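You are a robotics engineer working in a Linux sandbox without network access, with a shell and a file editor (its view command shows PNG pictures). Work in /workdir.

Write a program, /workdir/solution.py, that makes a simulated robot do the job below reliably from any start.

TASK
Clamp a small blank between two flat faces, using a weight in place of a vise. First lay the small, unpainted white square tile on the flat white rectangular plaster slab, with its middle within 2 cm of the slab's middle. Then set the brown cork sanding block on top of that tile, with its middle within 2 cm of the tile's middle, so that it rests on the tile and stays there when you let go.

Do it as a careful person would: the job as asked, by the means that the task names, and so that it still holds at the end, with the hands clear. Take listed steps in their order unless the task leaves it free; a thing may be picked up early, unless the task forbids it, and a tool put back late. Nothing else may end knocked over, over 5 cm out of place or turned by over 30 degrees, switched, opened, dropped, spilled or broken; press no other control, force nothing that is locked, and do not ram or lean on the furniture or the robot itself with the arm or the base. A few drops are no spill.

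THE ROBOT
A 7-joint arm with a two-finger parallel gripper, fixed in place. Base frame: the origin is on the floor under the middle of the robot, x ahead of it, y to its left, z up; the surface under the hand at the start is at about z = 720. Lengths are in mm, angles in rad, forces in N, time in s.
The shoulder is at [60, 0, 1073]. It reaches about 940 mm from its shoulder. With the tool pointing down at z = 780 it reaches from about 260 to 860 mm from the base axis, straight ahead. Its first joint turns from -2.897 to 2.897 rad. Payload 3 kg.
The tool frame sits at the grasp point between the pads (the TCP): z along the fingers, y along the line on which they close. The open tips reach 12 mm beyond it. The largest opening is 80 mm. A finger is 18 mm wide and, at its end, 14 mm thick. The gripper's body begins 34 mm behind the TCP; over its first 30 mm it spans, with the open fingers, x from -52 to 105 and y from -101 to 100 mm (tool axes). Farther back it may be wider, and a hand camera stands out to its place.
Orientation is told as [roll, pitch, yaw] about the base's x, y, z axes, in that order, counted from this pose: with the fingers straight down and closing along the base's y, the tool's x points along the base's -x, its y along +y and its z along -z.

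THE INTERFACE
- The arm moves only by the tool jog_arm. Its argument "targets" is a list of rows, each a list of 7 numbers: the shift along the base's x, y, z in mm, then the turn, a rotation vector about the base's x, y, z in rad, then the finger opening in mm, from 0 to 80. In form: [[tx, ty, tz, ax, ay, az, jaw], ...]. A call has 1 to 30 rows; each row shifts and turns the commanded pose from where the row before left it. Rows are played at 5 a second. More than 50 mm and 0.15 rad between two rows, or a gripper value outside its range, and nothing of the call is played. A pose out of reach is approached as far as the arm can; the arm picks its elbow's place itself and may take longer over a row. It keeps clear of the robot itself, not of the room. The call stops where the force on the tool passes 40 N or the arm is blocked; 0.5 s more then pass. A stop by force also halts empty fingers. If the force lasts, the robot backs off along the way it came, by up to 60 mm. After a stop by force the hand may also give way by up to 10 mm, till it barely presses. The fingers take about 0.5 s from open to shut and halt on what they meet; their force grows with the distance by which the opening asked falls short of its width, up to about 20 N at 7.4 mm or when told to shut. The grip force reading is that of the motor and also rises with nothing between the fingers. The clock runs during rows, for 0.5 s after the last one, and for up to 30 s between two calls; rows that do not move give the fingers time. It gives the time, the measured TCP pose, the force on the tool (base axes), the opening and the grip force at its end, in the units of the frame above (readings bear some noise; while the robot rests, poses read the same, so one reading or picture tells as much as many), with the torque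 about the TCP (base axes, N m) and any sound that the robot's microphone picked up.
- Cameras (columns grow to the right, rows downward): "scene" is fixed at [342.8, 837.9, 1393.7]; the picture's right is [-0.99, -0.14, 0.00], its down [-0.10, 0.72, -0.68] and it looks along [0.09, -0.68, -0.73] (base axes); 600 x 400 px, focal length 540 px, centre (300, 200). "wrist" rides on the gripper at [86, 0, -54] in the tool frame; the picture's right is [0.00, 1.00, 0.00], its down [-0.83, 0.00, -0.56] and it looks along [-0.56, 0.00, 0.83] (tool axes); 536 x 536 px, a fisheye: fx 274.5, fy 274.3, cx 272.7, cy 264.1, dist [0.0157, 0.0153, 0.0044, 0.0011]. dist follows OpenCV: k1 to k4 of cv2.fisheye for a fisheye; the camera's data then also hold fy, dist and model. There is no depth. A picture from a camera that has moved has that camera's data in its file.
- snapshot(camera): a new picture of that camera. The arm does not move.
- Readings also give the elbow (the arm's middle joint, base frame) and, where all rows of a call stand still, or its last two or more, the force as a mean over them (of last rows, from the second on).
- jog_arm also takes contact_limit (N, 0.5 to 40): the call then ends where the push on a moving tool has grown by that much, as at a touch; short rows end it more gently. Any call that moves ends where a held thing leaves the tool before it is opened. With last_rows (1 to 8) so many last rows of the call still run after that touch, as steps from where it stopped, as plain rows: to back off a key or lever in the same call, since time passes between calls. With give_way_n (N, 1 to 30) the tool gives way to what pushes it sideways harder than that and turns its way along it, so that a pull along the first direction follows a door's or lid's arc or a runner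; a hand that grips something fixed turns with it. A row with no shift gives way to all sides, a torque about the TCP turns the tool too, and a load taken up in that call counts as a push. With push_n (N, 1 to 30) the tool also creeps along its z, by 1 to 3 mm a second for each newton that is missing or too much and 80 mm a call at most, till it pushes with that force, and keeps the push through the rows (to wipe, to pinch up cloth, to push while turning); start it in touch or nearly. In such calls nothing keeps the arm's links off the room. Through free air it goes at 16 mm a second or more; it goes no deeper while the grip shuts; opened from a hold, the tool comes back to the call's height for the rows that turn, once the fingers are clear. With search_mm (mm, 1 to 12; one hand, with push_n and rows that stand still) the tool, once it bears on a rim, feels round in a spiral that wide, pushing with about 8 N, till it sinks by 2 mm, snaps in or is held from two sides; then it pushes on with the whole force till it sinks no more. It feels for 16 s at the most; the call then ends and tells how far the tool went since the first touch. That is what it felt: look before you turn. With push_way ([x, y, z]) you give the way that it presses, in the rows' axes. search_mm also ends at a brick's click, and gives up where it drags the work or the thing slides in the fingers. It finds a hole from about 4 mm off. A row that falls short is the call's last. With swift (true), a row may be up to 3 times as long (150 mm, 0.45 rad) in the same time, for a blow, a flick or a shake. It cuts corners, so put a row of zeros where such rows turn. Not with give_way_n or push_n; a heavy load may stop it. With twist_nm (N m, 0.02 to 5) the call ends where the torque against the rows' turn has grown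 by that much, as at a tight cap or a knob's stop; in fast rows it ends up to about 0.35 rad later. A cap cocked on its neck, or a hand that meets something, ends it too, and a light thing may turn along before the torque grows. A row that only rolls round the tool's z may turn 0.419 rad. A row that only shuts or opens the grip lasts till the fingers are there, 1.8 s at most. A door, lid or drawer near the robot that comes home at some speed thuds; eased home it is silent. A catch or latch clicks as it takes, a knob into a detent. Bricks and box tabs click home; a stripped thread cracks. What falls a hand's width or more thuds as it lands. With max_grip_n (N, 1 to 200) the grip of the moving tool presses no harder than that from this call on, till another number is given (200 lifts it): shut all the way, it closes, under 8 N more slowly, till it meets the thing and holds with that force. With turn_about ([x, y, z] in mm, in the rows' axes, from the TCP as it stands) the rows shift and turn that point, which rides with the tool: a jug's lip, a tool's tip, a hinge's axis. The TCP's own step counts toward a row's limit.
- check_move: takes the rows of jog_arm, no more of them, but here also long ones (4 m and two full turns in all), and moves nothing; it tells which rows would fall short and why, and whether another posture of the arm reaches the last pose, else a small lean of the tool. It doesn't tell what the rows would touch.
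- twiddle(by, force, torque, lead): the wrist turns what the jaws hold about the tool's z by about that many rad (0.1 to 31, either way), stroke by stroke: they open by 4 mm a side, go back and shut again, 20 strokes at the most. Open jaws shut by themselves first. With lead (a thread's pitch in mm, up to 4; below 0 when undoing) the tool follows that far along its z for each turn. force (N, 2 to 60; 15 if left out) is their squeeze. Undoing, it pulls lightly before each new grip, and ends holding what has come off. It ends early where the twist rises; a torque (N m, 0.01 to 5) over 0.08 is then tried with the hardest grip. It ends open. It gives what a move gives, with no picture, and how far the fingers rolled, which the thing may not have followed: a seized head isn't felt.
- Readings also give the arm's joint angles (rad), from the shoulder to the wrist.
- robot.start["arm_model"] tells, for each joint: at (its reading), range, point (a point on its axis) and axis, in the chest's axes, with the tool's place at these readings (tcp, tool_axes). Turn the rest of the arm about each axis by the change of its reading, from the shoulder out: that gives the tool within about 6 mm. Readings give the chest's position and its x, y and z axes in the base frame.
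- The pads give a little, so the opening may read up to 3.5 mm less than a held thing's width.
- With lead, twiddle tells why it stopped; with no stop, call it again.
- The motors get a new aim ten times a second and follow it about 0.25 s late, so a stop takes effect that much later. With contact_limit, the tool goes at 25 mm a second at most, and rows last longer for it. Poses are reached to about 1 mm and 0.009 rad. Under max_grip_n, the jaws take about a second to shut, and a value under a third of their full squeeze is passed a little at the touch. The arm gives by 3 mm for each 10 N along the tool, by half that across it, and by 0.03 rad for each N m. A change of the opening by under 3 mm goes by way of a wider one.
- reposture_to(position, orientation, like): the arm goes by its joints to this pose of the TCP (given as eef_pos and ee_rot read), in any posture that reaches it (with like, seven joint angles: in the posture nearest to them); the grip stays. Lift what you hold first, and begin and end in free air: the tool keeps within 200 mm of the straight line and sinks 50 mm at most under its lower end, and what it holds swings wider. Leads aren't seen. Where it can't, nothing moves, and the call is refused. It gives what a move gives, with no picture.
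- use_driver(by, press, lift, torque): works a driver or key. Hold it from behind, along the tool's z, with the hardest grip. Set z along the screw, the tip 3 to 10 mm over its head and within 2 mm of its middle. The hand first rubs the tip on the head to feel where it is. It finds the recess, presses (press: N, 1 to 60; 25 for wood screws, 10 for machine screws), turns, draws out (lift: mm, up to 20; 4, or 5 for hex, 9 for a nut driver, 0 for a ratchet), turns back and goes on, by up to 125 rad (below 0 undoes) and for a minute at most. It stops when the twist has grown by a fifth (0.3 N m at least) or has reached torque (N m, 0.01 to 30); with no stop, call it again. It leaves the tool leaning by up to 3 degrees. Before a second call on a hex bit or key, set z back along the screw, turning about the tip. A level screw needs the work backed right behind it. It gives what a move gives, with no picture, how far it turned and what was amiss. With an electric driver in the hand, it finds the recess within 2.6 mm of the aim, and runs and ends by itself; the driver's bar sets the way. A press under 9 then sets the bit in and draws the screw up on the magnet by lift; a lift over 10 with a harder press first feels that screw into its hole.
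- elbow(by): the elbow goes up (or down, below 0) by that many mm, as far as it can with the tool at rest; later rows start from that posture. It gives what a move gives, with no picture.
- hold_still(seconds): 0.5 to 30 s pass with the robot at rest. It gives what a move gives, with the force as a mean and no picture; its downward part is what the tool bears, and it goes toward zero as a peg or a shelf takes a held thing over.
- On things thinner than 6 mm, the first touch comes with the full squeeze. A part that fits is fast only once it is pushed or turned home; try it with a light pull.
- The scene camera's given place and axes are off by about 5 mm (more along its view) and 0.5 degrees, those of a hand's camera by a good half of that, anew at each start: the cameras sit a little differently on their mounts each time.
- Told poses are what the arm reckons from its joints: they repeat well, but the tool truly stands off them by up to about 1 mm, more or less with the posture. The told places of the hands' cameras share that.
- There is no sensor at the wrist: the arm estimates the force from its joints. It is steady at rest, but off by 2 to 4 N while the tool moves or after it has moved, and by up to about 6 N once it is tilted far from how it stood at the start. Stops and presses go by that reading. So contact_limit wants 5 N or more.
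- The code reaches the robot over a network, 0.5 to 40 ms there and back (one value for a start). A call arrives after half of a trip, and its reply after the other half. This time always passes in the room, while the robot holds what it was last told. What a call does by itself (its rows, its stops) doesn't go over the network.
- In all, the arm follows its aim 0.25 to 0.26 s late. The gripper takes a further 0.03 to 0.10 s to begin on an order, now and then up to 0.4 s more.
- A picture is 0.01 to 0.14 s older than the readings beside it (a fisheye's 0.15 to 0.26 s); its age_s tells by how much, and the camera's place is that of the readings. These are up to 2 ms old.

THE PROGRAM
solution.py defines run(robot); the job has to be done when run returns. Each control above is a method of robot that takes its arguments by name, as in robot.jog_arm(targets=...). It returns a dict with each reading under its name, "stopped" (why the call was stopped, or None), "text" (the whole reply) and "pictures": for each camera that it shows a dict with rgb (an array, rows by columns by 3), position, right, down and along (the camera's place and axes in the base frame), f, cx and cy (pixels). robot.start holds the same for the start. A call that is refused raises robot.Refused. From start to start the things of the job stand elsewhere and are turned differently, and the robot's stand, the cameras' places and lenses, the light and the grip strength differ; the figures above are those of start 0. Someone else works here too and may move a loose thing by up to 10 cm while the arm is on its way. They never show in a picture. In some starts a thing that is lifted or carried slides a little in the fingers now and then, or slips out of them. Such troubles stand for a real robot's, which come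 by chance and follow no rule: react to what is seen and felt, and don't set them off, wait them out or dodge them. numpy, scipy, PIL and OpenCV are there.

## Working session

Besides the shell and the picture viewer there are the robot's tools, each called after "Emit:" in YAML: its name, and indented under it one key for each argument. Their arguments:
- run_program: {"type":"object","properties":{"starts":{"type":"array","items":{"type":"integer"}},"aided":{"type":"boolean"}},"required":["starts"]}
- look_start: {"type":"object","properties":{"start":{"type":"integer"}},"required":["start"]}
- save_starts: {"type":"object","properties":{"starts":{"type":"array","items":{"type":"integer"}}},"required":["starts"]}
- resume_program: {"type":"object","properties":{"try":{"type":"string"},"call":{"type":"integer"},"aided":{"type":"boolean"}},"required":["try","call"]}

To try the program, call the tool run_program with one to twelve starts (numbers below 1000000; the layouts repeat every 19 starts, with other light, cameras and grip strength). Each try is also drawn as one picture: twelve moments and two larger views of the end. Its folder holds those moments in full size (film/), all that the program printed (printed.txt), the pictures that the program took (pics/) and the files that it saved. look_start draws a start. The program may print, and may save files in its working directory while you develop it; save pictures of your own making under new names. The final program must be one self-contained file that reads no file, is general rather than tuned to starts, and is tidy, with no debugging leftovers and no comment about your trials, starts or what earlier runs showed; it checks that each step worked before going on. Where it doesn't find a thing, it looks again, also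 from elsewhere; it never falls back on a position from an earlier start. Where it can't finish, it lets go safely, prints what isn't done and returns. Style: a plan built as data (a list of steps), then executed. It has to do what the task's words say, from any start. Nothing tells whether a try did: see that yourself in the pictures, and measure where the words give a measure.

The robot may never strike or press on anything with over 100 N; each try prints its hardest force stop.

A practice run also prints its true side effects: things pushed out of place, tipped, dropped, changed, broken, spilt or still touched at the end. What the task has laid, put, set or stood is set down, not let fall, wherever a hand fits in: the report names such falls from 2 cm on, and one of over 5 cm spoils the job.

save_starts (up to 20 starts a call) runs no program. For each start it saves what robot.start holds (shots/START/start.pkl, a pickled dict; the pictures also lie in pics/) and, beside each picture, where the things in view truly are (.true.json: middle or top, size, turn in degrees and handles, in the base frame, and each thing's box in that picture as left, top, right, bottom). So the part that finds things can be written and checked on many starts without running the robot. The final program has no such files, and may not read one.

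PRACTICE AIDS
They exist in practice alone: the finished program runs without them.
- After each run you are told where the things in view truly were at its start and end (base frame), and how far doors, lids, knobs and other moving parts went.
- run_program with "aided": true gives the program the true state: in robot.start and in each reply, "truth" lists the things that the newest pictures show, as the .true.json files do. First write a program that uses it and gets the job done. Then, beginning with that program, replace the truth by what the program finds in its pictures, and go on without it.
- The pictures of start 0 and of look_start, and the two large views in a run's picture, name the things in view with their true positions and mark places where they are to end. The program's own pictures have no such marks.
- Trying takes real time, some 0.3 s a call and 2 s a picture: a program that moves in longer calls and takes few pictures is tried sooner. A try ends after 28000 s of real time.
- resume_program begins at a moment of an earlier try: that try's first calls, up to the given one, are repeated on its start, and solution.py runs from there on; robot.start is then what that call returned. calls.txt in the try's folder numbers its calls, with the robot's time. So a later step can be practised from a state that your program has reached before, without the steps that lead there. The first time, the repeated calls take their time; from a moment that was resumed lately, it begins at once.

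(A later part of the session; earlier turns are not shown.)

```bash
cd /workdir && wc -l dev/core.py && sed -n 1,420p dev/core.py
```

```text
985 dev/core.py
"""Clamp the tile between the plaster slab and the cork block.

The scene camera gives rough places. The wrist camera confirms and refines them by fitting
the outlines of the known boxes. Every step of PLAN checks its outcome; after a setback the
things are looked for again and the steps concerned are repeated.

Lengths are in mm, angles in rad. The hand's frame sits at the TCP, with z up along the
fingers, y along the closing line, and the wrist camera on its -x side.
"""
from contextlib import suppress
from copy import copy
from dataclasses import dataclass, replace
from functools import cached_property
from itertools import product
from typing import Callable

import cv2
import numpy as np
from scipy.spatial.transform import Rotation

UP = np.array([0.0, 0.0, 1.0])
BENCH_Z = 720.0
SHOULDER = np.array([60.0, 0.0, 1073.0])
WORK_AREA = (np.array([400.0, 200.0]), 720.0)   # middle and half width of the square searched
NEARBY = 170.0          # half width of the square searched around a thing's last place
LOOK_Z = 850.0          # TCP height for a close look
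SURVEY_Z = 980.0        # TCP height for a wide look
CLEAR_Z = 785.0         # what travels above this passes over the things on the bench
FINGERTIP = 12.0        # the tips reach this far below the TCP
SPINS = (-1.75, 3.35)   # the hand's yaw, counted from the arm's bearing, that the last joint allows
BURNT_OUT = 243.0       # brightness from which the picture shows no more detail
TOUCH_N = 6.0
MAX_SETBACKS = 12


class Setback(Exception):
    """A step did not work."""


class BaseAstray(Setback):
    """The thing that should bear the load is not where it ought to be."""


class NotFound(Setback):
    """A thing is nowhere to be seen, from any side."""


# ---------------------------------------------------------------- things and poses

@dataclass(frozen=True)
class Thing:
    """A box with rounded edges."""
    name: str
    size: tuple
    rounding: float
    cork: bool = False
    symmetry: float = np.pi     # the turn after which it looks the same
    grip_rise: float = 0.0      # height of the TCP above its middle in a grasp
    opening: float = 80.0       # of the fingers around it

    @property
    def height(self):
        return self.size[2]


SLAB = Thing("slab", (130.0, 90.0, 14.0), 3.5)
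TILE = Thing("tile", (28.2, 28.2, 14.0), 3.5, symmetry=np.pi / 2, grip_rise=8.0, opening=46.0)
BLOCK = Thing("block", (110.0, 62.0, 30.0), 3.0, cork=True, grip_rise=5.0)
ON_EDGE = {thing: replace(thing, size=(thing.size[0], thing.size[2], thing.size[1]), symmetry=np.pi)
           for thing in (TILE, BLOCK)}      # as a thing may stand after a fall


@dataclass(frozen=True)
class Pose:
    """A place, and a turn counted from level."""
    at: np.ndarray
    turn: Rotation

    @staticmethod
    def of(at, yaw=0.0, roll=0.0, lean=0.0):
        return Pose(np.array(at, float), Rotation.from_euler("ZXY", [yaw, roll, lean]))

    @property
    def angles(self):
        return self.turn.as_euler("ZXY")

    @property
    def yaw(self):
        return self.angles[0]

    @property
    def tilt(self):
        return np.arccos(np.clip(self.turn.apply(UP)[2], -1.0, 1.0))

    def apply(self, points):
        return self.turn.apply(points) + self.at

    def shifted(self, by):
        return Pose(self.at + by, self.turn)

    def at_height(self, z):
        return self.shifted(UP * (z - self.at[2]))

    def inverse(self):
        return Pose(-self.turn.inv().apply(self.at), self.turn.inv())

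    def __mul__(self, other):
        return Pose(self.apply(other.at), self.turn * other.turn)


def wrap(angle, period=2 * np.pi):
    return (angle + period / 2) % period - period / 2


def gap(a, b):
    """Level distance between two poses."""
    return np.linalg.norm((a.at - b.at)[:2])


def box_corners(low, high):
    return np.array(list(product(*zip(low, high))), float)


def corners(thing, pose):
    half = np.array(thing.size) / 2
    return pose.apply(box_corners(-half, half))


def over(points, thing, pose, margin=0.0):
    """Which points lie over the thing's footprint, widened by a margin."""
    offsets = (points - pose.at) @ Pose.of(pose.at, pose.yaw).turn.as_matrix()
    return np.all(np.abs(offsets[..., :2]) < np.array(thing.size[:2]) / 2 + margin, axis=-1)


def at_slab_level(thing, pose):
    return abs(pose.at[2] - thing.height / 2 - SLAB.height - BENCH_Z) < 6


def settled(thing, pose):
    """A nearly level pose, made level at the nearest height at which things can rest."""
    if pose.tilt > 0.08:
        return pose
    heights = BENCH_Z + thing.height / 2 + np.array([0.0, SLAB.height, SLAB.height + TILE.height])
    return Pose.of([*pose.at[:2], heights[np.argmin(np.abs(heights - pose.at[2]))]], pose.yaw)


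# ---------------------------------------------------------------- seeing

def sample(image, pixels):
    pixels = pixels.astype(np.float32)
    return cv2.remap(image, pixels[..., 0], pixels[..., 1], cv2.INTER_LINEAR,
                     borderMode=cv2.BORDER_REPLICATE)


class View:
    """A picture with its camera model and a mask of the pixels that can be used."""

    def __init__(self, picture, lift=0.0):
        self.picture = picture
        self.rgb = cv2.GaussianBlur(picture["rgb"].astype(np.float32), (0, 0), 0.6)
        self.eye = np.array(picture["position"], float) + UP * lift
        self.axes = np.array([picture[key] for key in ("right", "down", "along")], float)
        self.clear = np.zeros(self.rgb.shape[:2], np.float32)
        self.clear[3:-3, 3:-3] = 1.0
        self.on_wrist = picture.get("model") == "fisheye"
        if self.on_wrist:       # mask the lens's dark rim and the gripper's body
            rows, columns = np.indices(self.clear.shape)
            off_axis = np.hypot(columns - picture["cx"], rows - picture["cy"])
            self.clear[(off_axis > 1.05 * picture["f"]) | (rows > 0.8 * len(rows))] = 0.0

    def project(self, points):
        picture = self.picture
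        local = (points - self.eye) @ self.axes.T
        across = np.maximum(np.hypot(local[..., 0], local[..., 1]), 1e-9)
        if self.on_wrist:
            angle = np.arctan2(across, local[..., 2])
            radius = angle * np.polyval([*picture["dist"][::-1], 1.0], angle ** 2)
        else:
            radius = across / np.maximum(local[..., 2], 1e-3)
        focal = np.array([picture["f"], picture.get("fy", picture["f"])])
        centre = np.array([picture["cx"], picture["cy"]]) - 0.5
        return np.clip(local[..., :2] * (radius / across)[..., None] * focal + centre, -5000, 5000)

    def hide(self, points, margin):
        """Mask the convex body that these points span, and `margin` pixels around it."""
        shares = np.linspace(0, 1, 9)[:, None, None, None]
        dense = (points[:, None] * shares + points[None] * (1 - shares)).reshape(-1, 3)
        hull = cv2.convexHull(np.round(self.project(dense)).astype(np.int32))
        cv2.fillConvexPoly(self.clear, hull, 0.0)
        cv2.polylines(self.clear, [hull], True, 0.0, 2 * margin)

    def within(self, points):
        """This view, with all masked but the convex figure that the points span."""
        part = copy(self)
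        part.clear = self.clear.copy()
        part.hide(points, 1)
        part.clear = self.clear - part.clear
        return part

    def hide_fingers(self, hand, opening):
        for side in (-1, 1):
            tip = box_corners((-9, side * opening / 2, -FINGERTIP), (9, side * (opening / 2 + 14), 8))
            root = box_corners((-10, side * (opening / 2 + 10), 20), (10, side * (opening / 2 + 27), 36))
            self.hide(hand.apply(np.vstack([tip, root])), 10)

    @cached_property
    def whiteness(self):
        return np.log(self.rgb.min(axis=2) + 20.0)

    @cached_property
    def brownness(self):
        red, blue = self.rgb[..., 0], self.rgb[..., 2]
        return np.clip(3.0 * (red - blue) / (red + blue + 12.0), -0.5, 1.2)

    @cached_property
    def speckle(self):
        """How spotty the picture is: its weaker curvature, which straight edges and wood grain lack."""
        grey = cv2.GaussianBlur(np.log(self.rgb.mean(axis=2) + 10), (0, 0), 0.7)
        xx, xy, yy = (cv2.Sobel(grey, -1, 2 - k, k) / 4 for k in range(3))
        return cv2.GaussianBlur(np.abs(np.abs(xx + yy) / 2 - np.hypot((xx - yy) / 2, xy)), (0, 0), 1.5)

    @cached_property
    def corkiness(self):
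        spotty = np.clip(self.speckle / 0.009, 0.35, 1.0)
        return self.brownness * cv2.morphologyEx(spotty, cv2.MORPH_CLOSE, np.ones((5, 5), np.uint8))

    def from_above(self, image, centre, half, step):
        """Resample an image onto the level square around centre: values, validity and places."""
        ticks = np.arange(-round(half / step), round(half / step) + 1) * step
        x, y = np.meshgrid(ticks + centre[0], ticks + centre[1])
        points = np.dstack([x, y, np.full_like(x, centre[2])])
        pixels = self.project(points)
        return sample(image, pixels), sample(self.clear, pixels) > 0.99, points


@dataclass(frozen=True)
class Sighting:
    shape: Thing
    pose: Pose
    support: float = 0.0    # share of the visible outline that lies on an edge in the picture
    visible: float = 0.0    # share of the outline that is in view
    contrast: float = 0.0   # strength that three quarters of that edge reach

    @property
    def merit(self):
        return self.support * (1 + 0.2 * self.contrast)


# How far a fit may stray from its guess: shifts along, then turns about, the thing's own axes.
LEVEL = (30.0, 30.0, 1.5, 0.005, 0.005, 0.5)
LOOSE = (30.0, 30.0, 20.0, 0.2, 0.2, 0.5)
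PINCHED = (15.0, 5.0, 10.0, 0.02, 0.2, 0.02)


def rounded_corners(thing, signs):
    """Points on the rounded corners that the sign triples name."""
    directions = np.array([d for d in product((0, 0.5, 1), repeat=3) if max(d) == 1])
    directions /= np.linalg.norm(directions, axis=1, keepdims=True)
    octant = np.array(thing.size) / 2 - thing.rounding * (1 - directions)
    return np.vstack([octant * corner for corner in signs])


def outline(view, points, pose, count=96):
    """The silhouette of a convex body: points in its own frame, their pixels and outward normals."""
    rays = Rotation.align_vectors([UP], [pose.at - view.eye])[0].apply(pose.apply(points) - view.eye)
    flat = (1000 * rays[:, :2] / np.maximum(rays[:, 2:], 1.0)).astype(np.float32)
    ring = points[cv2.convexHull(flat, returnPoints=False)[:, 0]]
    ring = np.vstack([ring, ring[:1]])
    pieces = np.linalg.norm(np.diff(view.project(pose.apply(ring)), axis=0), axis=1)
    length = np.r_[0, np.cumsum(pieces)]
    stations = (np.arange(count) + 0.5) / count * length[-1]
    rim = np.column_stack([np.interp(stations, length, axis) for axis in ring.T])
    pixels = view.project(pose.apply(rim))
    tangent = np.roll(pixels, -1, axis=0) - np.roll(pixels, 1, axis=0)
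    normal = tangent[:, ::-1] * [1, -1] / (np.linalg.norm(tangent, axis=1, keepdims=True) + 1e-9)
    return rim, pixels, normal * np.sign(np.sum(normal * (pixels - pixels.mean(axis=0))))


def edge_steps(view, image, pixels, normal, span):
    """How sharply the image falls at each offset along each normal, and where that can be told."""
    offsets = np.arange(-2 * round(span) - 4, 2 * round(span) + 5) / 2
    line = pixels[:, None] + offsets[:, None] * normal[:, None]
    tangent = normal[:, None, ::-1] * [1, -1]
    profile = np.mean([sample(image, line + k * tangent) for k in (-1, 0, 1)], axis=0)
    end = len(offsets) - 4
    steps = np.mean([profile[:, 4 - k:end - k] - profile[:, 4 + k:end + k] for k in range(1, 5)], axis=0)
    in_view = (sample(view.clear, line).min(axis=1) > 0.99) & (sample(view.rgb, line).min(axis=(1, 2)) < BURNT_OUT)
    return offsets[4:end], steps, in_view


def fit_outline(view, image, thing, signs, guess, freedom, reach):
    """Pull an outline onto the edges within `reach` mm of it, by robust least squares."""
    def pose_at(change):
        return guess * Pose(change[:3], Rotation.from_rotvec(change[3:]))

    points = rounded_corners(thing, signs)
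    stiffness = np.array(freedom) ** -2
    nudges = np.diag([0.1, 0.1, 0.1, 0.002, 0.002, 0.002])
    scale = view.picture["f"] / np.linalg.norm(guess.at - view.eye)
    change = np.zeros(6)
    for share in (1.0, 1.0, 0.7, 0.5, 0.35, 0.25, 0.15, 0.15):
        span = max(3.0, share * reach * scale)
        rim, pixels, normal = outline(view, points, pose_at(change))
        offsets, steps, in_view = edge_steps(view, image, pixels, normal, span)
        if in_view.sum() < 10:
            return Sighting(thing, guess)
        miss = offsets[np.argmax(steps * (1 - 0.3 * (offsets / offsets[-1]) ** 2), axis=1)]
        strength = steps.max(axis=1)
        trust = in_view * np.clip(strength / max(np.median(strength[in_view]), 0.02), 0, 1) ** 2
        moved = [(view.project(pose_at(change + nudge).apply(rim)) - pixels) / nudge.sum() for nudge in nudges]
        slope = np.sum(np.array(moved) * normal, axis=2).T
        update = np.zeros(6)
        for _ in range(4):
            weight = 0.25 * trust / (1 + (3 * (miss - slope @ update) / span) ** 2) ** 2
            update = np.linalg.solve(slope.T @ (slope * weight[:, None]) + np.diag(stiffness),
                                     slope.T @ (weight * miss) - stiffness * change)
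        change = change + update
    pose = pose_at(change)
    _, pixels, normal = outline(view, points, pose)
    offsets, steps, in_view = edge_steps(view, image, pixels, normal, max(4.0, 4.0 * scale))
    if in_view.sum() < 10:
        return Sighting(thing, guess)
    strength = steps[:, np.abs(offsets) <= max(1.0, 1.2 * scale)].max(axis=1)
    contrast, typical = np.percentile(strength[in_view], [25, 50])
    on_edge = strength > np.maximum(0.6 * steps.max(axis=1), max(0.015, 0.2 * typical))
    return Sighting(thing, pose, on_edge[in_view].mean(), in_view.mean(), contrast)


def fit(view, thing, guess, freedom=LEVEL, reach=8.0):
    """Fit the thing near a guess.

    Each white side may be lit or lost in shadow. Cork shows most exactly by its colour, but
    against wood only by its speckle.
    """
    x, y, _ = np.sign(guess.inverse().apply(view.eye))
    top = list(product((-1, 1), (-1, 1), (1,)))
    end, side = [(x, -1, -1), (x, 1, -1)], [(-1, y, -1), (1, y, -1)]
    if thing.cork:
        cues = [(image, list(product((-1, 1), repeat=3))) for image in (view.brownness, view.corkiness)]
    else:
        cues = [(view.whiteness, top + sides) for sides in ([], end + side, end, side)]
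    best = Sighting(thing, guess)
    for number, (image, signs) in enumerate(cues):
        if best.support > 0.97 or number > 1 and best.support < 0.6:
            break
        seen = fit_outline(view, image, thing, signs, guess, freedom, reach)
        if seen.merit > 1.03 * best.merit:
            best = seen
    return best


def patch(size, middle, yaw, step, radius):
    """Averaging kernel over a turned rectangle."""
    ticks = np.arange(-radius, radius + 1) * step
    x, y = np.meshgrid(ticks, ticks)
    along, across = x * np.cos(yaw) + y * np.sin(yaw), y * np.cos(yaw) - x * np.sin(yaw)
    kernel = (np.abs(along - middle[0]) <= size[0] / 2) & (np.abs(across - middle[1]) <= size[1] / 2)
    return kernel.astype(np.float32) / kernel.sum()


def proposals(view, thing, middle, half, floor, slab):
    """Poses at which a patch of the thing's size and colour stands out from what is around it."""
    length, width, height = thing.size
    step, border, count = (2.0, 5.0, 8) if length < 50 else (3.0, 8.0, 4)
    likeness = view.corkiness if thing.cork else view.whiteness - 0.6 * np.abs(view.brownness)
    image, seen, points = view.from_above(likeness, [*middle, floor + height], half + length, step)
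    if thing.cork:
        image = np.minimum(image, view.from_above(likeness, [*middle, floor], half + length, step)[0])
    telling, weights = seen, [0.1, 0.1, 0.4, 0.4]
    if slab is not None:        # white on white, only a narrow rim of shade stands out, on some sides
        rays = points - view.eye
        telling = seen & over(view.eye + rays * (floor - view.eye[2]) / rays[..., 2:], SLAB, slab, -5)
        seen, border, weights = seen & over(points, SLAB, slab), 3.0, [0.4, 0.3, 0.2, 0.1]
    if not telling.any():
        return []
    image = np.where(telling, image, np.median(image[telling])).astype(np.float32)

    radius = int((np.hypot(length, width) / 2 + border) / step) + 2
    sides = [((6, width), (k * (length / 2 + border), 0)) for k in (-1, 1)]
    sides += [((length, 6), (0, k * (width / 2 + border))) for k in (-1, 1)]
    yaws = np.arange(0, thing.symmetry, np.pi / 16)
    scores = []
    for yaw in yaws:
        inner = patch((length - 4, width - 4), (0, 0), yaw, step, radius)
        inside = cv2.filter2D(image, -1, inner)
        spread = np.sqrt(np.maximum(cv2.filter2D(image ** 2, -1, inner) - inside ** 2, 0))
        around = np.sort([cv2.filter2D(image, -1, patch(*side, yaw, step, radius)) for side in sides], axis=0)
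        scores.append(inside - 0.7 * spread - np.tensordot(weights, around, 1))
    score, best_yaw = np.max(scores, axis=0), yaws[np.argmax(scores, axis=0)]

    places = points[..., :2]
    x, y = np.moveaxis(places - SHOULDER[:2], 2, 0)
    workable = (np.hypot(x, y) > 200) & (np.hypot(x, y) < 930) & (np.abs(np.arctan2(y, x)) < 1.85)
    score[~(seen & workable) | (np.abs(places - middle).max(axis=2) > half)] = -np.inf
    found = []
    while len(found) < count and score.max() > -0.1:
        cell = np.unravel_index(score.argmax(), score.shape)
        found.append(Pose.of([*places[cell], floor + height / 2], best_yaw[cell]))
        score[np.linalg.norm(places - places[cell], axis=2) < 0.7 * width] = -np.inf
    return found


def surface_matches(view, thing, pose):
    """Whether the top face is speckled brown for cork, or plain and colourless for plaster."""
    length, width, height = thing.size
    x, y = np.meshgrid(np.linspace(-0.36, 0.36, 32) * length, np.linspace(-0.33, 0.33, 20) * width)
    grid = np.column_stack([x.ravel(), y.ravel(), np.full(x.size, height / 2)])
    pixels = view.project(pose.apply(grid)).reshape(*x.shape, 2)
    seen = sample(view.clear, pixels) > 0.99
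    if seen.mean() < 0.2:
        return False
    brownness = np.median(sample(view.brownness, pixels)[seen])
    if thing.cork:
        return brownness > 0.45 and np.median(sample(view.speckle, pixels)[seen]) > 0.005
    grey = np.log(sample(view.rgb, pixels).mean(axis=2) + 10)
    grain = np.abs(grey - cv2.GaussianBlur(grey, (0, 0), 2))[seen]
    return abs(brownness) < 0.33 and np.percentile(grain, 25) < 0.012


def detect(view, thing, middle, half, floor=BENCH_Z, freedom=LEVEL, slab=None):
```

```bash
cd /workdir && sed -n 420,1100p dev/core.py
```

```text
def detect(view, thing, middle, half, floor=BENCH_Z, freedom=LEVEL, slab=None):
    """Sightings of the thing on the level `floor` around `middle`; with `slab`, only those on it."""
    guesses = proposals(view, thing, middle, half, floor, slab)
    least_visible, least_contrast = 0.55, 0.1 if thing.cork else 0.17
    if slab is not None:        # faint and partial outlines count here, but not the slab's own edges
        inner = np.array(SLAB.size) / 2 - [4, 4, 0]
        view = view.within(slab.apply(box_corners(inner * [-1, -1, 1], inner)))
        least_visible, least_contrast = 0.3, 0.025
    if thing in ON_EDGE.values():
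        least_visible, least_contrast = 0.93, 1.25 * least_contrast
    fits = [fit(view, thing, guess, freedom, sorted(thing.size)[1] / 4) for guess in guesses]
    return [seen for seen in fits
            if seen.support > 0.65 and seen.visible > least_visible and seen.contrast > least_contrast
            and surface_matches(view, thing, seen.pose)]


def lost_in_glare(view, tile):
    """Whether the picture is burnt out where the tile lies, so that it could not show."""
    brightness, seen, _ = view.from_above(view.rgb.min(axis=2), tile.at + UP * TILE.height / 2, 20, 2.0)
    return seen.any() and np.median(brightness[seen]) > BURNT_OUT


def clutter_around(view, thing, pose):
    """Places around the thing with strong edges, which betray its neighbours, weighted by area."""
    step = 1.5
    view.hide(corners(thing, pose), 4)
    colours, seen, points = view.from_above(np.log(view.rgb + 20), [*pose.at[:2], BENCH_Z + 14], 150, step)
    slopes = [cv2.Sobel(colours, -1, dx, 1 - dx) / 8 for dx in (0, 1)]
    weight = np.clip((np.hypot(*slopes).max(axis=2) - 0.04) / 0.06, 0, 1)
    keep = seen & (weight > 0) & ~over(points, thing, pose, 8)
    return points[keep], weight[keep] * step ** 2


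# ---------------------------------------------------------------- moving

def polar(pose):
    """Radius, bearing, height, spin, roll and lean, about the shoulder."""
    x, y = (pose.at - SHOULDER)[:2]
    yaw, roll, lean = pose.angles
    bearing = np.arctan2(y, x)
    spin = wrap(yaw - bearing - np.pi / 4) + np.pi / 4
    return np.array([np.hypot(x, y), bearing, pose.at[2], spin, roll, lean])


def from_polar(radius, bearing, z, spin, roll=0.0, lean=0.0):
    x, y = SHOULDER[:2] + radius * np.array([np.cos(bearing), np.sin(bearing)])
    return Pose.of([x, y, z], bearing + spin, roll, lean)


def stretch(hand):
    """Distance from the shoulder to the wrist joint, which sits 207 mm up the hand and 88 mm aside."""
    axis = hand.turn.apply(UP)
    flange = hand.at + 207.0 * axis - SHOULDER
    along = flange @ axis
    return np.hypot(np.linalg.norm(flange - along * axis) - 88.0, along)


def strain(hand):
    """0 for a comfortable pose of the hand, more near the arm's limits, infinite beyond them."""
    span = stretch(hand)
    if not (225 < span < 712 and SPINS[0] < polar(hand)[3] < SPINS[1]):
        return np.inf
    return (max(span - 685, 250 - span, 0) / 20) ** 2


def drawn_in(radius, rest, limit):
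    """The polar pose, brought toward the shoulder until the arm stretches no further than the limit."""
    for _ in range(3):
        radius -= max(stretch(from_polar(radius, *rest)) - limit, 0.0)
    return from_polar(radius, *rest)


class Arm:
    """The robot's moves, given as poses of the hand."""

    def __init__(self, robot):
        self.robot = robot
        self.reading = robot.start
        self.opening = self.jaw = 80.0      # the opening between grips, and the one asked for now
        self.grip_width = None      # set while something is held

    @property
    def pose(self):
        return Pose(np.array(self.reading["eef_pos"], float), Rotation.from_euler("xyz", self.reading["ee_rot"]))

    @property
    def width(self):
        return self.reading["width"]

    def follow(self, poses, **options):
        """Go through the poses; False if stopped on the way. Losing the load is a setback."""
        rows = [[*(b.at - a.at), *(b.turn * a.turn.inv()).as_rotvec(), self.jaw]
                for a, b in zip([self.pose, *poses], poses)]
        for first in range(0, len(rows), 30):
            self.reading = self.robot.jog_arm(targets=np.array(rows[first:first + 30]).tolist(), **options)
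            if self.grip_width is not None and self.width < self.grip_width - 8:
                self.grip_width = None
                raise Setback("it slipped out of the fingers")
            if self.reading["stopped"]:
                return False
        return True

    def move(self, goal):
        """Go smoothly through free air: straight, but around the robot and within the arm's reach."""
        start, end = polar(self.pose), polar(goal)
        change = end - start
        way = np.linalg.norm(change[:3] * [1, max(start[0], end[0]), 1])
        turn = abs(change[1] + change[3]) + np.linalg.norm(change[4:])
        count = int(np.ceil(max(way / 22, turn / 0.085))) + 1
        shares = (1 - np.cos(np.pi * np.arange(1, count + 1) / count)) / 2
        path = start + np.outer(shares, change)
        if abs(change[1]) < 1.4:
            x, y, _ = (self.pose.at + np.outer(shares, goal.at - self.pose.at) - SHOULDER).T
            path[:, 0], path[:, 1] = np.maximum(np.hypot(x, y), min(start[0], end[0], 350)), np.arctan2(y, x)
        limit = max(700.0, stretch(self.pose), stretch(goal))
        arrived = self.follow([drawn_in(radius, rest, limit) for radius, *rest in path])
        if not arrived or np.linalg.norm(self.pose.at - goal.at) > 6:
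            raise Setback(f"the arm did not get there ({self.reading['stopped'] or 'out of reach'})")

    def rise(self, z):
        if self.pose.at[2] < z - 2:
            self.move(self.pose.at_height(z))

    def lower(self, goal, pace):
        """Go straight down, `pace` mm a row; True on meeting something before the goal.

        The force estimate is noisy, so a stop counts only when it comes twice at one height.
        """
        last_stop = np.inf
        for _ in range(6):
            z = self.pose.at[2]
            count = max(1, int(np.ceil((z - goal.at[2]) / pace)))
            heights = np.linspace(z, goal.at[2], count + 1)[1:]
            if self.follow([goal.at_height(height) for height in heights], contact_limit=TOUCH_N):
                return False
            if last_stop - self.pose.at[2] < 1.5:
                break
            last_stop = self.pose.at[2]
        return True

    def close(self):
        self.jaw = 0.0
        self.follow([self.pose] * 3)
        self.grip_width = self.width

    def open(self):
        self.jaw, self.grip_width = self.opening, None
        self.follow([self.pose] * 3)


# ---------------------------------------------------------------- choosing grasps

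def carry_height(thing, held, hand):
    """TCP height at which the held thing and the fingers pass over everything on the bench."""
    hang = hand.at[2] - corners(thing, hand * held)[:, 2].min()
    return CLEAR_Z + max(hang, FINGERTIP)


def lookout(thing, held, hand):
    """Beside a placing pose, with the camera above the spot and the held thing out of its way."""
    beside = hand.shifted(Pose.of(np.zeros(3), hand.yaw).apply([62.0, 0.0, 0.0]))
    return beside.at_height(carry_height(thing, held, hand) + 8)


@dataclass(frozen=True)
class Site:
    """A spot on which to set a thing, and the clutter around it."""
    pose: Pose
    clutter: tuple

    def best_placing(self, thing, held, spin):
        """Cost and hand pose for setting the held thing down level, square to the site where possible."""
        points, weights = self.clutter
        options = []
        for yaw in np.arange(24) * np.pi / 12:
            hand = Pose.of(self.pose.at + UP * thing.height / 2, self.pose.yaw + yaw) * held.inverse()
            cost = strain(hand)
            if np.isfinite(cost):
                beside = lookout(thing, held, hand)
                overflown = weights @ over(points, thing, beside * held, 12)
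                askew = abs(wrap(yaw, thing.symmetry)) > 0.01
                cost += strain(beside) + min(overflown / 150, 1.5) + 1.2 * askew + 0.3 * abs(polar(hand)[3] - spin)
            options.append((cost, hand))
        return min(options, key=lambda option: option[0])


def crowding(thing, grasp, clutter):
    """How much clutter lies where the open fingers, or the low side of a leaning hand, would be."""
    points, weights = clutter
    x, y, _ = ((points - grasp.at) @ Pose.of(grasp.at, grasp.yaw).turn.as_matrix()).T
    fingers = np.clip((22 - np.abs(x)) / 10, 0, 1) * np.clip((thing.opening / 2 + 38 - np.abs(y)) / 20, 0, 1)
    lean = grasp.angles[2]
    body = (x * lean > 0) & (-110 < x) & (x < 65) & (np.abs(y) < 40)
    return weights @ (fingers / 40 + body * abs(lean) / 100)


def best_grasp(thing, pose, clutter, site, spin, tried):
    """The grasp that best suits the thing's neighbours and the arm's reach, here and at the site."""
    yaws = pose.yaw + np.arange(0, 2 * np.pi - 0.1, thing.symmetry)
    rolls = (0.0, -0.15, 0.15) if thing is BLOCK else (0.0,)
    best_cost, best = np.inf, None
    for roll, lean, yaw in product(rolls, sorted(np.arange(-5, 6) * 0.06, key=abs), yaws):
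        grasp = Pose.of(pose.at + UP * (thing.grip_rise + 40 * abs(roll)), yaw, roll, lean)
        repeats = sum(gap(grasp, old) < 15 and abs(wrap(yaw - old.yaw)) < 0.3 for old in tried)
        cost = (strain(grasp) + strain(grasp.at_height(LOOK_Z)) + crowding(thing, grasp, clutter) + 2.0 * repeats
                + (8 if lean > 0 else 14) * abs(lean) + 30 * abs(roll) + 0.1 * abs(polar(grasp)[3] - spin))
        if cost < best_cost:
            held = grasp.inverse() * Pose.of(pose.at, yaw, roll)
            cost += site.best_placing(thing, held, polar(grasp)[3])[0]
        if cost < best_cost:
            best_cost, best = cost, grasp
    if best is None:
        raise Setback(f"no grasp of the {thing.name} is within reach")
    return best


def best_push(shape, pose, clutter, spin):
    """First and last pose of a push that tips a standing thing over, clear of its neighbours."""
    points, weights = clutter
    length, thickness, height = shape.size
    options = []
    for side, yaw in product((-1, 1), (-np.pi / 2, np.pi / 2)):
        way = Pose.of(np.zeros(3), pose.yaw).apply([0.0, side, 0.0])
        start = Pose.of(pose.at + UP * (height / 2 - 7 + FINGERTIP) - way * (thickness / 2 + 18), pose.yaw + yaw)
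        end = start.shifted(way * (9 + 0.8 * height))
        landing = pose.shifted(way * (thickness + height) / 2)
        in_the_way = weights @ over(points, replace(shape, size=(length, height, thickness)), landing, 8)
        options.append((strain(start) + strain(end) + in_the_way / 40 + 0.2 * abs(polar(start)[3] - spin), start, end))
    cost, start, end = min(options, key=lambda option: option[0])
    if not np.isfinite(cost):
        raise Setback(f"the {shape.name} stands on its edge, out of reach")
    return start, end


# ---------------------------------------------------------------- the job

class Job:
    """The steps, and what is known about the things."""

    def __init__(self, robot):
        self.robot = robot
        self.arm = Arm(robot)
        self.known = {}         # the latest pose of each thing that has been seen from close by
        self.clutter = {}       # what stood around each thing when it was last found
        self.home = {}          # the site from which each thing was first taken
        self.tried = []         # grasps attempted since the last one that held
        self.load = None        # the thing in the fingers
        self.held = None        # its pose in the hand's frame
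        self.wary = False       # set once something has fallen or gone missing
        self.camera_lift = 0.0  # how much higher the wrist camera sits than it reports

    # Looking

    def snapshot(self, camera):
        picture = self.robot.snapshot(camera=camera)["pictures"][camera]
        return View(picture, self.camera_lift if camera == "wrist" else 0.0)

    def look(self):
        """A wrist picture. A held block is measured in it, since it may have slid, and then masked."""
        view = self.snapshot("wrist")
        if self.load is BLOCK:
            self.measure_held(view)
        if self.load is not None:
            view.hide(corners(self.load, self.arm.pose * self.held), 6)
        view.hide_fingers(self.arm.pose, self.arm.width)
        return view

    def measure_held(self, view):
        hand = self.arm.pose
        fits = [fit(view, self.load, hand * self.held * Pose.of([0, 0, 0], lean=lean), PINCHED, reach=12.0)
                for lean in (0.0, -0.2, 0.2)]
        seen = max(fits, key=lambda seen: seen.support)
        if seen.support < 0.65 or seen.visible < 0.4:
            raise Setback(f"the {self.load.name} does not sit properly in the fingers")
        self.held = hand.inverse() * seen.pose

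    def sightings(self, view, thing, middle, half):
        """Sightings on whichever level and side the thing can lie, the most convincing first."""
        slab = self.known.get(SLAB)
        found = []
        for shape in [thing, ON_EDGE[thing]] if self.wary and thing in ON_EDGE else [thing]:
            if thing is BLOCK and view.on_wrist:
                for floor in (BENCH_Z, BENCH_Z + SLAB.height + TILE.height):
                    found += detect(view, shape, middle, half, floor, LOOSE)
            elif thing is TILE:
                found += [seen for seen in detect(view, shape, middle, half) if not over(seen.pose.at, SLAB, slab)]
                found += detect(view, shape, slab.at[:2], SLAB.size[0] / 2, BENCH_Z + SLAB.height, slab=slab)
            else:
                found += detect(view, shape, middle, half)
        return sorted(found, key=lambda seen: -seen.merit * (1 + seen.visible) * (1 if seen.shape is thing else 0.85))

    def slab_unmoved(self, view):
        seen = fit(view, SLAB, self.known[SLAB])
        return seen.support > 0.7 and seen.contrast > 0.06 and gap(seen.pose, self.known[SLAB]) < 8

    def spot(self, view, thing, near):
        """The sighting of the thing if this close view clearly shows it around `near`, else None.

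        A partly hidden outline counts only where the thing is expected. A tile that was felt to
        come to rest on the slab is taken to be there while glare hides it and it shows nowhere else.
        """
        if thing is TILE and not self.slab_unmoved(view):
            self.spot(view, SLAB, self.known[SLAB])
        last = self.known.get(thing)
        for seen in self.sightings(view, thing, near.at[:2], NEARBY):
            expected = near if thing is TILE and at_slab_level(seen.shape, seen.pose) else last
            if seen.support > 0.85 and (seen.visible > 0.8 or expected and gap(seen.pose, expected) < 25):
                self.known[thing] = seen.pose
                return seen
        if thing is TILE and last and at_slab_level(TILE, last) and lost_in_glare(view, last):
            return Sighting(TILE, last)
        return None

    def lies_flat(self, thing):
        """Whether a fresh look shows the thing lying flat around its last place."""
        seen = self.spot(self.look(), thing, self.known[thing])
        return seen is not None and seen.shape is thing

    def hover(self, place, z=LOOK_Z, turn=0.0):
        """Bring the upright hand over a place, as far as it reaches, turned toward mid-range by `turn`."""
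        self.arm.rise(LOOK_Z)
        radius, bearing = polar(place)[:2]
        spin = np.clip(polar(self.arm.pose)[3], *SPINS)
        spin -= turn * np.sign(spin - np.mean(SPINS))
        self.arm.move(from_polar(np.clip(radius, 350, 760), bearing, z, spin))

    def leads(self, thing):
        """Places where the thing may be: the likeliest one, then what other viewpoints show."""
        def best(view):
            return [seen.pose for seen in self.sightings(view, thing, *WORK_AREA)[:2]]

        first = [self.known[thing]] if thing in self.known else best(View(self.robot.start["pictures"]["scene"]))
        yield from first
        for vantage in first[:1] + [from_polar(560, bearing, 0, 0) for bearing in (0.5, -0.3, 1.3)]:
            self.hover(vantage, SURVEY_Z)
            yield from best(self.look())
            yield from best(self.snapshot("scene"))

    def confirm(self, thing, place, turn):
        """Follow a lead until a look from right above shows the thing; returns that sighting or None."""
        for _ in range(3):
            self.hover(place, turn=turn)
            view = self.look()
            seen = self.spot(view, thing, place)
            if seen is None:
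                break
            if gap(seen.pose, place) < 45:
                self.clutter[thing] = clutter_around(view, seen.shape, seen.pose)
                return seen
            place, turn = seen.pose, 0.0
        return None

    def find(self, thing):
        """Find the thing lying flat. One on its edge can pass for flat, but not from two sides."""
        for number, place in enumerate(self.leads(thing)):
            first = second = self.confirm(thing, place, 1.2 if number else 0.0)
            if first and self.wary and thing in ON_EDGE:
                second = self.confirm(thing, first.pose, 1.2)
            if second is None or gap(first.pose, second.pose) > 15:
                continue
            for seen in (second, first):
                if seen.shape is not thing:
                    self.tip_over(seen.shape, settled(seen.shape, seen.pose), self.clutter[thing])
                    raise Setback("it stood on its edge and first had to be laid flat")
            return
        self.wary = True
        raise NotFound(f"the {thing.name} is nowhere to be seen")

    def gauge(self, thing):
        """Find a thing on the bench; its apparent height shows how the wrist camera is mounted."""
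        self.find(thing)
        true_pose = self.known[thing].at_height(BENCH_Z + thing.height / 2)
        self.camera_lift += true_pose.at[2] - self.known[thing].at[2]
        self.known[thing] = true_pose

    def site_on(self, base):
        """The middle of the base's top, turned like the slab."""
        z = BENCH_Z + SLAB.height + (TILE.height if base is TILE else 0.0)
        return Site(Pose.of([*self.known[base].at[:2], z], self.known[SLAB].yaw), self.clutter[SLAB])

    # Handling

    def approach(self, thing, base):
        """Hover over the thing, ready for a grasp that also suits its base; returns that grasp."""
        self.find(thing)
        pose = settled(thing, self.known[thing])
        spin = polar(self.arm.pose)[3]
        grasp = best_grasp(thing, pose, self.clutter[thing], self.site_on(base), spin, self.tried)
        self.tried.append(grasp)
        self.arm.opening = self.arm.jaw = thing.opening
        self.arm.move(grasp.at_height(LOOK_Z - 10))
        if not self.lies_flat(thing):
            raise Setback(f"the {thing.name} is no longer in view")
        fresh = self.known[thing]
        turn = wrap(fresh.yaw - pose.yaw, thing.symmetry)
        if gap(fresh, pose) > 14 or abs(turn) > 0.15:
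            raise Setback(f"the {thing.name} is no longer where it was")
        return Pose(grasp.at + (fresh.at - pose.at) * [1, 1, 0], Rotation.from_rotvec(UP * turn) * grasp.turn)

    def pick(self, thing, base):
        """Grip the thing by its sides, make sure of the grip, and lift it."""
        grasp = self.approach(thing, base)
        pose = settled(thing, self.known[thing])
        self.arm.move(grasp.at_height(max(CLEAR_Z + 5, grasp.at[2] + 35)))
        if self.arm.lower(grasp, pace=3.0):
            if self.arm.pose.at[2] > grasp.at[2] + 13:
                raise Setback(f"the fingers met something on the way down to the {thing.name}")
            self.arm.move(self.arm.pose.shifted(UP * 1.5))
        self.arm.close()
        if abs(self.arm.width - thing.size[1]) > 4.5:
            raise Setback(f"the fingers closed to {self.arm.width:.0f} mm, not on the {thing.name}'s sides")
        self.load = thing
        self.held = self.arm.pose.inverse() * Pose.of(pose.at, *grasp.angles[:2])
        try:
            self.look()
            if abs(self.held.at[0]) > 15:
                raise Setback(f"the {thing.name} is gripped too far from its middle")
        except Setback:
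            self.load = None
            raise
        self.tried.clear()
        self.home.setdefault(thing, Site(pose.at_height(BENCH_Z), self.clutter[thing]))
        self.arm.rise(carry_height(thing, self.held, self.arm.pose))

    def placing(self, site):
        cost, hand = site.best_placing(self.load, self.held, polar(self.arm.pose)[3])
        if not np.isfinite(cost):
            raise Setback(f"the place for the {self.load.name} is out of reach with this grasp")
        return hand

    def carry(self, goal):
        self.arm.rise(min(goal.at[2], carry_height(self.load, self.held, self.arm.pose)))
        self.arm.move(goal)

    def aim(self, thing, base):
        """Carry the thing to where its base is in view; returns the hand's pose for setting it down."""
        for _ in range(4):
            expected = self.known[base]
            hand = self.placing(self.site_on(base))
            self.carry(lookout(thing, self.held, hand))
            if not self.lies_flat(base):
                self.carry(self.arm.pose.at_height(LOOK_Z + 20))
                if not self.lies_flat(base):
                    raise BaseAstray(f"the {base.name} is no longer in view")
            if base is TILE and gap(self.known[TILE], self.known[SLAB]) > 16:
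                raise BaseAstray("the tile is no longer in the middle of the slab")
            if gap(self.known[base], expected) < 15:
                target = self.site_on(base).pose.at + UP * thing.height / 2
                return Pose.of(target, (hand * self.held).yaw) * self.held.inverse()
        raise BaseAstray(f"the {base.name} does not stay in one place")

    def seated(self, base):
        """Whether the held thing stands level on the middle of its base, and the slab is still there."""
        view = self.look()
        pose = self.arm.pose * self.held
        if base is TILE and pose.at[2] - BLOCK.height / 2 > self.site_on(TILE).pose.at[2] + 8:
            raise BaseAstray("the block meets something above the tile's face")
        return self.slab_unmoved(view) and gap(pose, self.known[base]) < 4 and pose.tilt < 0.05

    def place(self, thing, base):
        """Set the held thing down on the middle of its base, and let go once it is borne."""
        for _ in range(4):
            hand = self.aim(thing, base)
            self.arm.move(hand.at_height(min(self.arm.pose.at[2], carry_height(thing, self.held, hand))))
            self.arm.move(hand.shifted(UP * 20))
            if self.arm.lower(hand.shifted(-UP * 10), pace=1.5) and self.seated(base):
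                self.let_go()
                return
        raise Setback(f"the {thing.name} found no seat on the {base.name}")

    def let_go(self):
        if self.load is not None:
            self.known[self.load] = self.arm.pose * self.held
        self.load = None
        self.arm.open()
        self.arm.rise(LOOK_Z)

    def check(self, thing, base):
        """See that the thing rests, by itself, level on the middle of its base."""
        self.robot.hold_still(seconds=1.0)
        if base is SLAB:
            self.find(SLAB)
        self.find(thing)
        pose, top = self.known[thing], self.site_on(base).pose
        offset, lift = gap(pose, top), pose.at[2] - thing.height / 2 - top.at[2]
        if offset > 12 or abs(lift) > 7 or pose.tilt > 0.08:
            raise Setback(f"the {thing.name} does not rest on the middle of the {base.name}")
        print(f"The {thing.name} rests on the {base.name}, {offset:.0f} mm from its middle.")

    # Recovering

    def tip_over(self, shape, pose, clutter):
        """Lay a standing thing flat by pushing its top to the freer side with the shut fingertips."""
        start, end = best_push(shape, pose, clutter, polar(self.arm.pose)[3])
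        self.arm.jaw = 0.0
        self.arm.move(start.at_height(LOOK_Z))
        self.arm.move(start.shifted(UP * 35))
        if not self.arm.lower(start, pace=3.0):
            path = [Pose(at, start.turn) for at in np.linspace(start.at, end.at, 15)]
            self.arm.follow(path, contact_limit=2 * TOUCH_N)
        self.arm.rise(LOOK_Z)

    def put_back(self):
        hand = self.placing(self.home[self.load])
        self.carry(hand.at_height(carry_height(self.load, self.held, hand)))
        self.arm.lower(hand.shifted(-UP * 10), pace=2.0)

    def put_down_here(self):
        self.arm.lower(self.arm.pose.at_height(BENCH_Z + FINGERTIP), pace=2.0)

    def free_hand(self):
        """Set down what is held, where it came from if possible; open the fingers and lift them clear."""
        for set_down in (self.put_back, self.put_down_here):
            if self.load is not None and self.arm.grip_width is not None:
                with suppress(Setback, self.robot.Refused):
                    set_down()
                    break
        if self.load is not None and self.arm.grip_width is None:
            self.wary = True
        with suppress(Setback, self.robot.Refused):
            self.let_go()


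@dataclass(frozen=True)
class Step:
    title: str
    action: Callable
    things: tuple       # the thing handled, and its base if it has one


PLAN = [
    Step("find the slab", Job.gauge, (SLAB,)),
    Step("pick up the tile", Job.pick, (TILE, SLAB)),
    Step("lay the tile on the slab", Job.place, (TILE, SLAB)),
    Step("check the tile", Job.check, (TILE, SLAB)),
    Step("pick up the block", Job.pick, (BLOCK, TILE)),
    Step("set the block on the tile", Job.place, (BLOCK, TILE)),
    Step("check the block", Job.check, (BLOCK, TILE)),
]


def resume_at(step, trouble):
    """The last step that looks at the base if that went astray, else the first for the step's thing."""
    def steps_for(thing):
        return [index for index, other in enumerate(PLAN) if other.things[0] is thing]

    return steps_for(step.things[1])[-1] if isinstance(trouble, BaseAstray) else steps_for(step.things[0])[0]


def run(robot):
    job = Job(robot)
    index, patience = 0, MAX_SETBACKS
    while index < len(PLAN) and patience > 0:
        step = PLAN[index]
        try:
            step.action(job, *step.things)
            index += 1
        except (Setback, robot.Refused) as trouble:
            print(f"Could not {step.title}: {trouble}.")
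            patience -= 5 if isinstance(trouble, NotFound) else 1
            job.free_hand()
            index = resume_at(step, trouble)
    if index < len(PLAN):
        print("Not done: " + "; ".join(step.title for step in PLAN[index:]) + ".")
    else:
        print("Done: the tile is clamped between the slab and the block.")
```

```bash
cd /workdir && cat dev/tail.py dev/lib.py dev/t15.py; ls runs | tail -30
```

```text
# ---- development logging only
import pickle as _pk, sys as _sys
_run = run
_LINES=[]; _print=print
def print(*a):
    l=' '.join(map(str,a)); _LINES.append(l)
    if not l.startswith(' '): _print(l)
np.set_printoptions(suppress=True)
_NM={'blank tile':'tile','plaster plaque':'slab','sanding block':'block'}
class _Proxy:
    def __init__(s,r): s.r=r; s.start=r.start; s.Refused=r.Refused; s.log=[]; s.n=0; s.truth={}; s.note(r.start)
    def note(s,o):
        for t in o.get('truth',[]) or []:
            if t['name'] in _NM: s.truth[_NM[t['name']]]=t
    def __getattr__(s,k):
        def f(**kw):
            o=getattr(s.r,k)(**kw); s.n+=1; s.note(o)
            fr=_sys._getframe(1); st=[]
            while fr and fr.f_code.co_name!='run': st.append(fr.f_code.co_name); fr=fr.f_back
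            st='/'.join(st[::-1])
            if k=='snapshot':
                j=_JOB[0]
                s.log.append(dict(n=s.n,where=st,cam=kw['camera'],pic=o['pictures'][kw['camera']],truth=o.get('truth'),reading={a:b for a,b in j.arm.reading.items() if a not in('pictures','truth')},
                    lift=j.camera_lift,holding=j.load.name if j.load else None,held=None if j.held is None else (j.held.at,j.held.turn.as_rotvec()),known={t.name:(p.at,p.turn.as_rotvec()) for t,p in j.known.items()}))
                print(f'  #{s.n} snap {kw["camera"]} {st}')
            elif k=='jog_arm':
                print(f'  #{s.n} t{o["t"]} {st} rows{len(kw["targets"])} {o["eef_pos"]} {o["ee_rot"]} w{o["width"]} F{o["force"]} q4,6,7 {[o["joint angles"][i] for i in (3,5,6)]}', ('STOP '+str(o['stopped'])[:90]) if o['stopped'] else '', [l for l in o['text'].split('\n') if 'sound' in l or 'hear' in l] or '')
            return o
        return f
_JOB=[]; _P=[]
_init=Job.__init__
def _i(self,r): _init(self,r); _JOB[:]=[self]
Job.__init__=_i
def _err(name,p):
    t=_P[0].truth.get(name)
    if not t: return ''
    return f' err {np.round(p.at-t["centre"],1)} {np.degrees(wrap(p.yaw-np.radians(t["yaw"]),np.pi/2)):.1f} truetilt {t["tilt"]}'
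_sight=Job.sightings
def _s(self,view,thing,*a):
    f=_sight(self,view,thing,*a)
    print(f'    see {thing.name}:',' | '.join(f'{"" if x.shape is thing else "EDGE"}{np.round(x.pose.at,1)} y{np.degrees(x.pose.yaw):.0f} t{np.degrees(x.pose.tilt):.1f} s{x.support:.2f} v{x.visible:.2f} c{x.contrast:.2f}'+(_err(thing.name,x.pose) if i==0 else '') for i,x in enumerate(f[:3])))
    return f
Job.sightings=_s
_fit=fit
def fit(view,thing,guess,*a,**k):
    x=_fit(view,thing,guess,*a,**k)
    who=_sys._getframe(1).f_code.co_name
    if who not in('detect','<listcomp>'):
        h=_JOB[0].arm.pose.inverse()*x.pose
        print(f'    fit {who} {thing.name}: moved {np.round(x.pose.at-guess.at,1)} inhand {np.round(h.at,1)} {np.round(np.degrees(h.angles),1)} s{x.support:.2f} v{x.visible:.2f} c{x.contrast:.2f}'+_err(thing.name,x.pose))
    return x
_bg=best_grasp
def best_grasp(thing,pose,clutter,site,spin,tried):
    g=_bg(thing,pose,clutter,site,spin,tried)
    print(f'    grasp {thing.name} polar {np.round(polar(g),2)} stretch {stretch(g):.0f} crowd',[round(float(crowding(thing,Pose.of(g.at,g.yaw+k*np.pi/2,0,g.angles[2]),clutter)),2) for k in range(4)])
    return g
def run(robot):
    p=_Proxy(robot); _P[:]=[p]
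    try: _run(p)
    finally:
        _pk.dump(p.log,open('log.pkl','wb'))
        open('trace.txt','w').write('\n'.join(_LINES)+'\n')
import sys,pickle,glob; sys.path.insert(0,'dev')
from core import *
import core
NM={'blank tile':TILE,'plaster plaque':SLAB,'sanding block':BLOCK}
BY={t.name:t for t in NM.values()}
import functools
@functools.lru_cache(4)
def load(r):
    L=pickle.load(open(f'runs/{r}/log.pkl','rb'))
    if L and 'lift' not in L[0]:
        z=[e['known']['slab'][0][2] for e in L if 'slab' in e['known']]
        lift=727-z[0] if z else 0
        for e in L:
            e['lift']=lift
            e['known']={k:(p[0]+[0,0,lift],p[1]) for k,p in e['known'].items()}
            if e['holding']=='block': e['held']=(e['held'][0]+[0,0,lift],e['held'][1])
    return {e['n']:e for e in L}
def hand(e): return Pose(np.array(e['reading']['eef_pos']),Rotation.from_euler('xyz',e['reading']['ee_rot']))
def P(t): return Pose(np.array(t[0]),Rotation.from_rotvec(t[1]))
def truth(e): return {NM[t['name']]:Pose.of(t['centre'],np.radians(t['yaw'])) for t in (e['truth'] or []) if t['name'] in NM}
def view(e,hide=True):
    v=View(e['pic'],e['lift'] if e['cam']=='wrist' else 0)
    if e['cam']=='wrist':
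        v.hide_fingers(hand(e),e['reading']['width'])
        if hide and e['holding']: v.hide(corners(BY[e['holding']],hand(e)*P(e['held'])),8)
    return v
def surf(view,thing,pose):
    length, width, height = thing.size
    x, y = np.meshgrid(np.linspace(-0.36, 0.36, 32) * length, np.linspace(-0.33, 0.33, 20) * width)
    grid = np.column_stack([x.ravel(), y.ravel(), np.full(x.size, height / 2)])
    pixels = view.project(pose.apply(grid)).reshape(*x.shape, 2)
    seen = sample(view.clear, pixels) > 0.99
    if seen.sum()<5: return (0,0,0,0)
    grey = np.log(sample(view.rgb, pixels).mean(axis=2) + 10)
    g=np.abs(grey - cv2.GaussianBlur(grey, (0, 0), 2))[seen]
    return np.round([np.median(sample(view.brownness, pixels)[seen]),np.median(g),np.percentile(g,25),np.median(grey[seen])],3)
import sys; sys.path.insert(0,'dev')
from lib import *
O=[]
for r in sorted(glob.glob('runs/00[456]_*')):
    r=r.split('/')[1]
    for n,e in load(r).items():
        if 'seated' in e['where'] or 'aim' in e['where']:
            x=fit(view(e),SLAB,P(e['known']['slab'])); O.append((x.contrast,x.support,x.visible,gap(x.pose,P(e['known']['slab'])),r,n,e['where'][6:12]))
for k in (0,1,2):
    for o in sorted(O,key=lambda o:o[k])[:2]: print(np.round(o[:4],2),o[4:])
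print(sorted(round(o[3],1) for o in O if 'seat' in o[6])[-3:])
004_start0
004_start15
004_start2
004_start3
004_start6
004_start8
005_start10
005_start11
005_start12
005_start13
005_start14
005_start16
005_start17
005_start3
005_start4
005_start5
005_start7
005_start9
006_start1
006_start12
006_start13
006_start18
006_start19
006_start20
006_start21
006_start22
006_start23
006_start24
006_start25
006_start26
```

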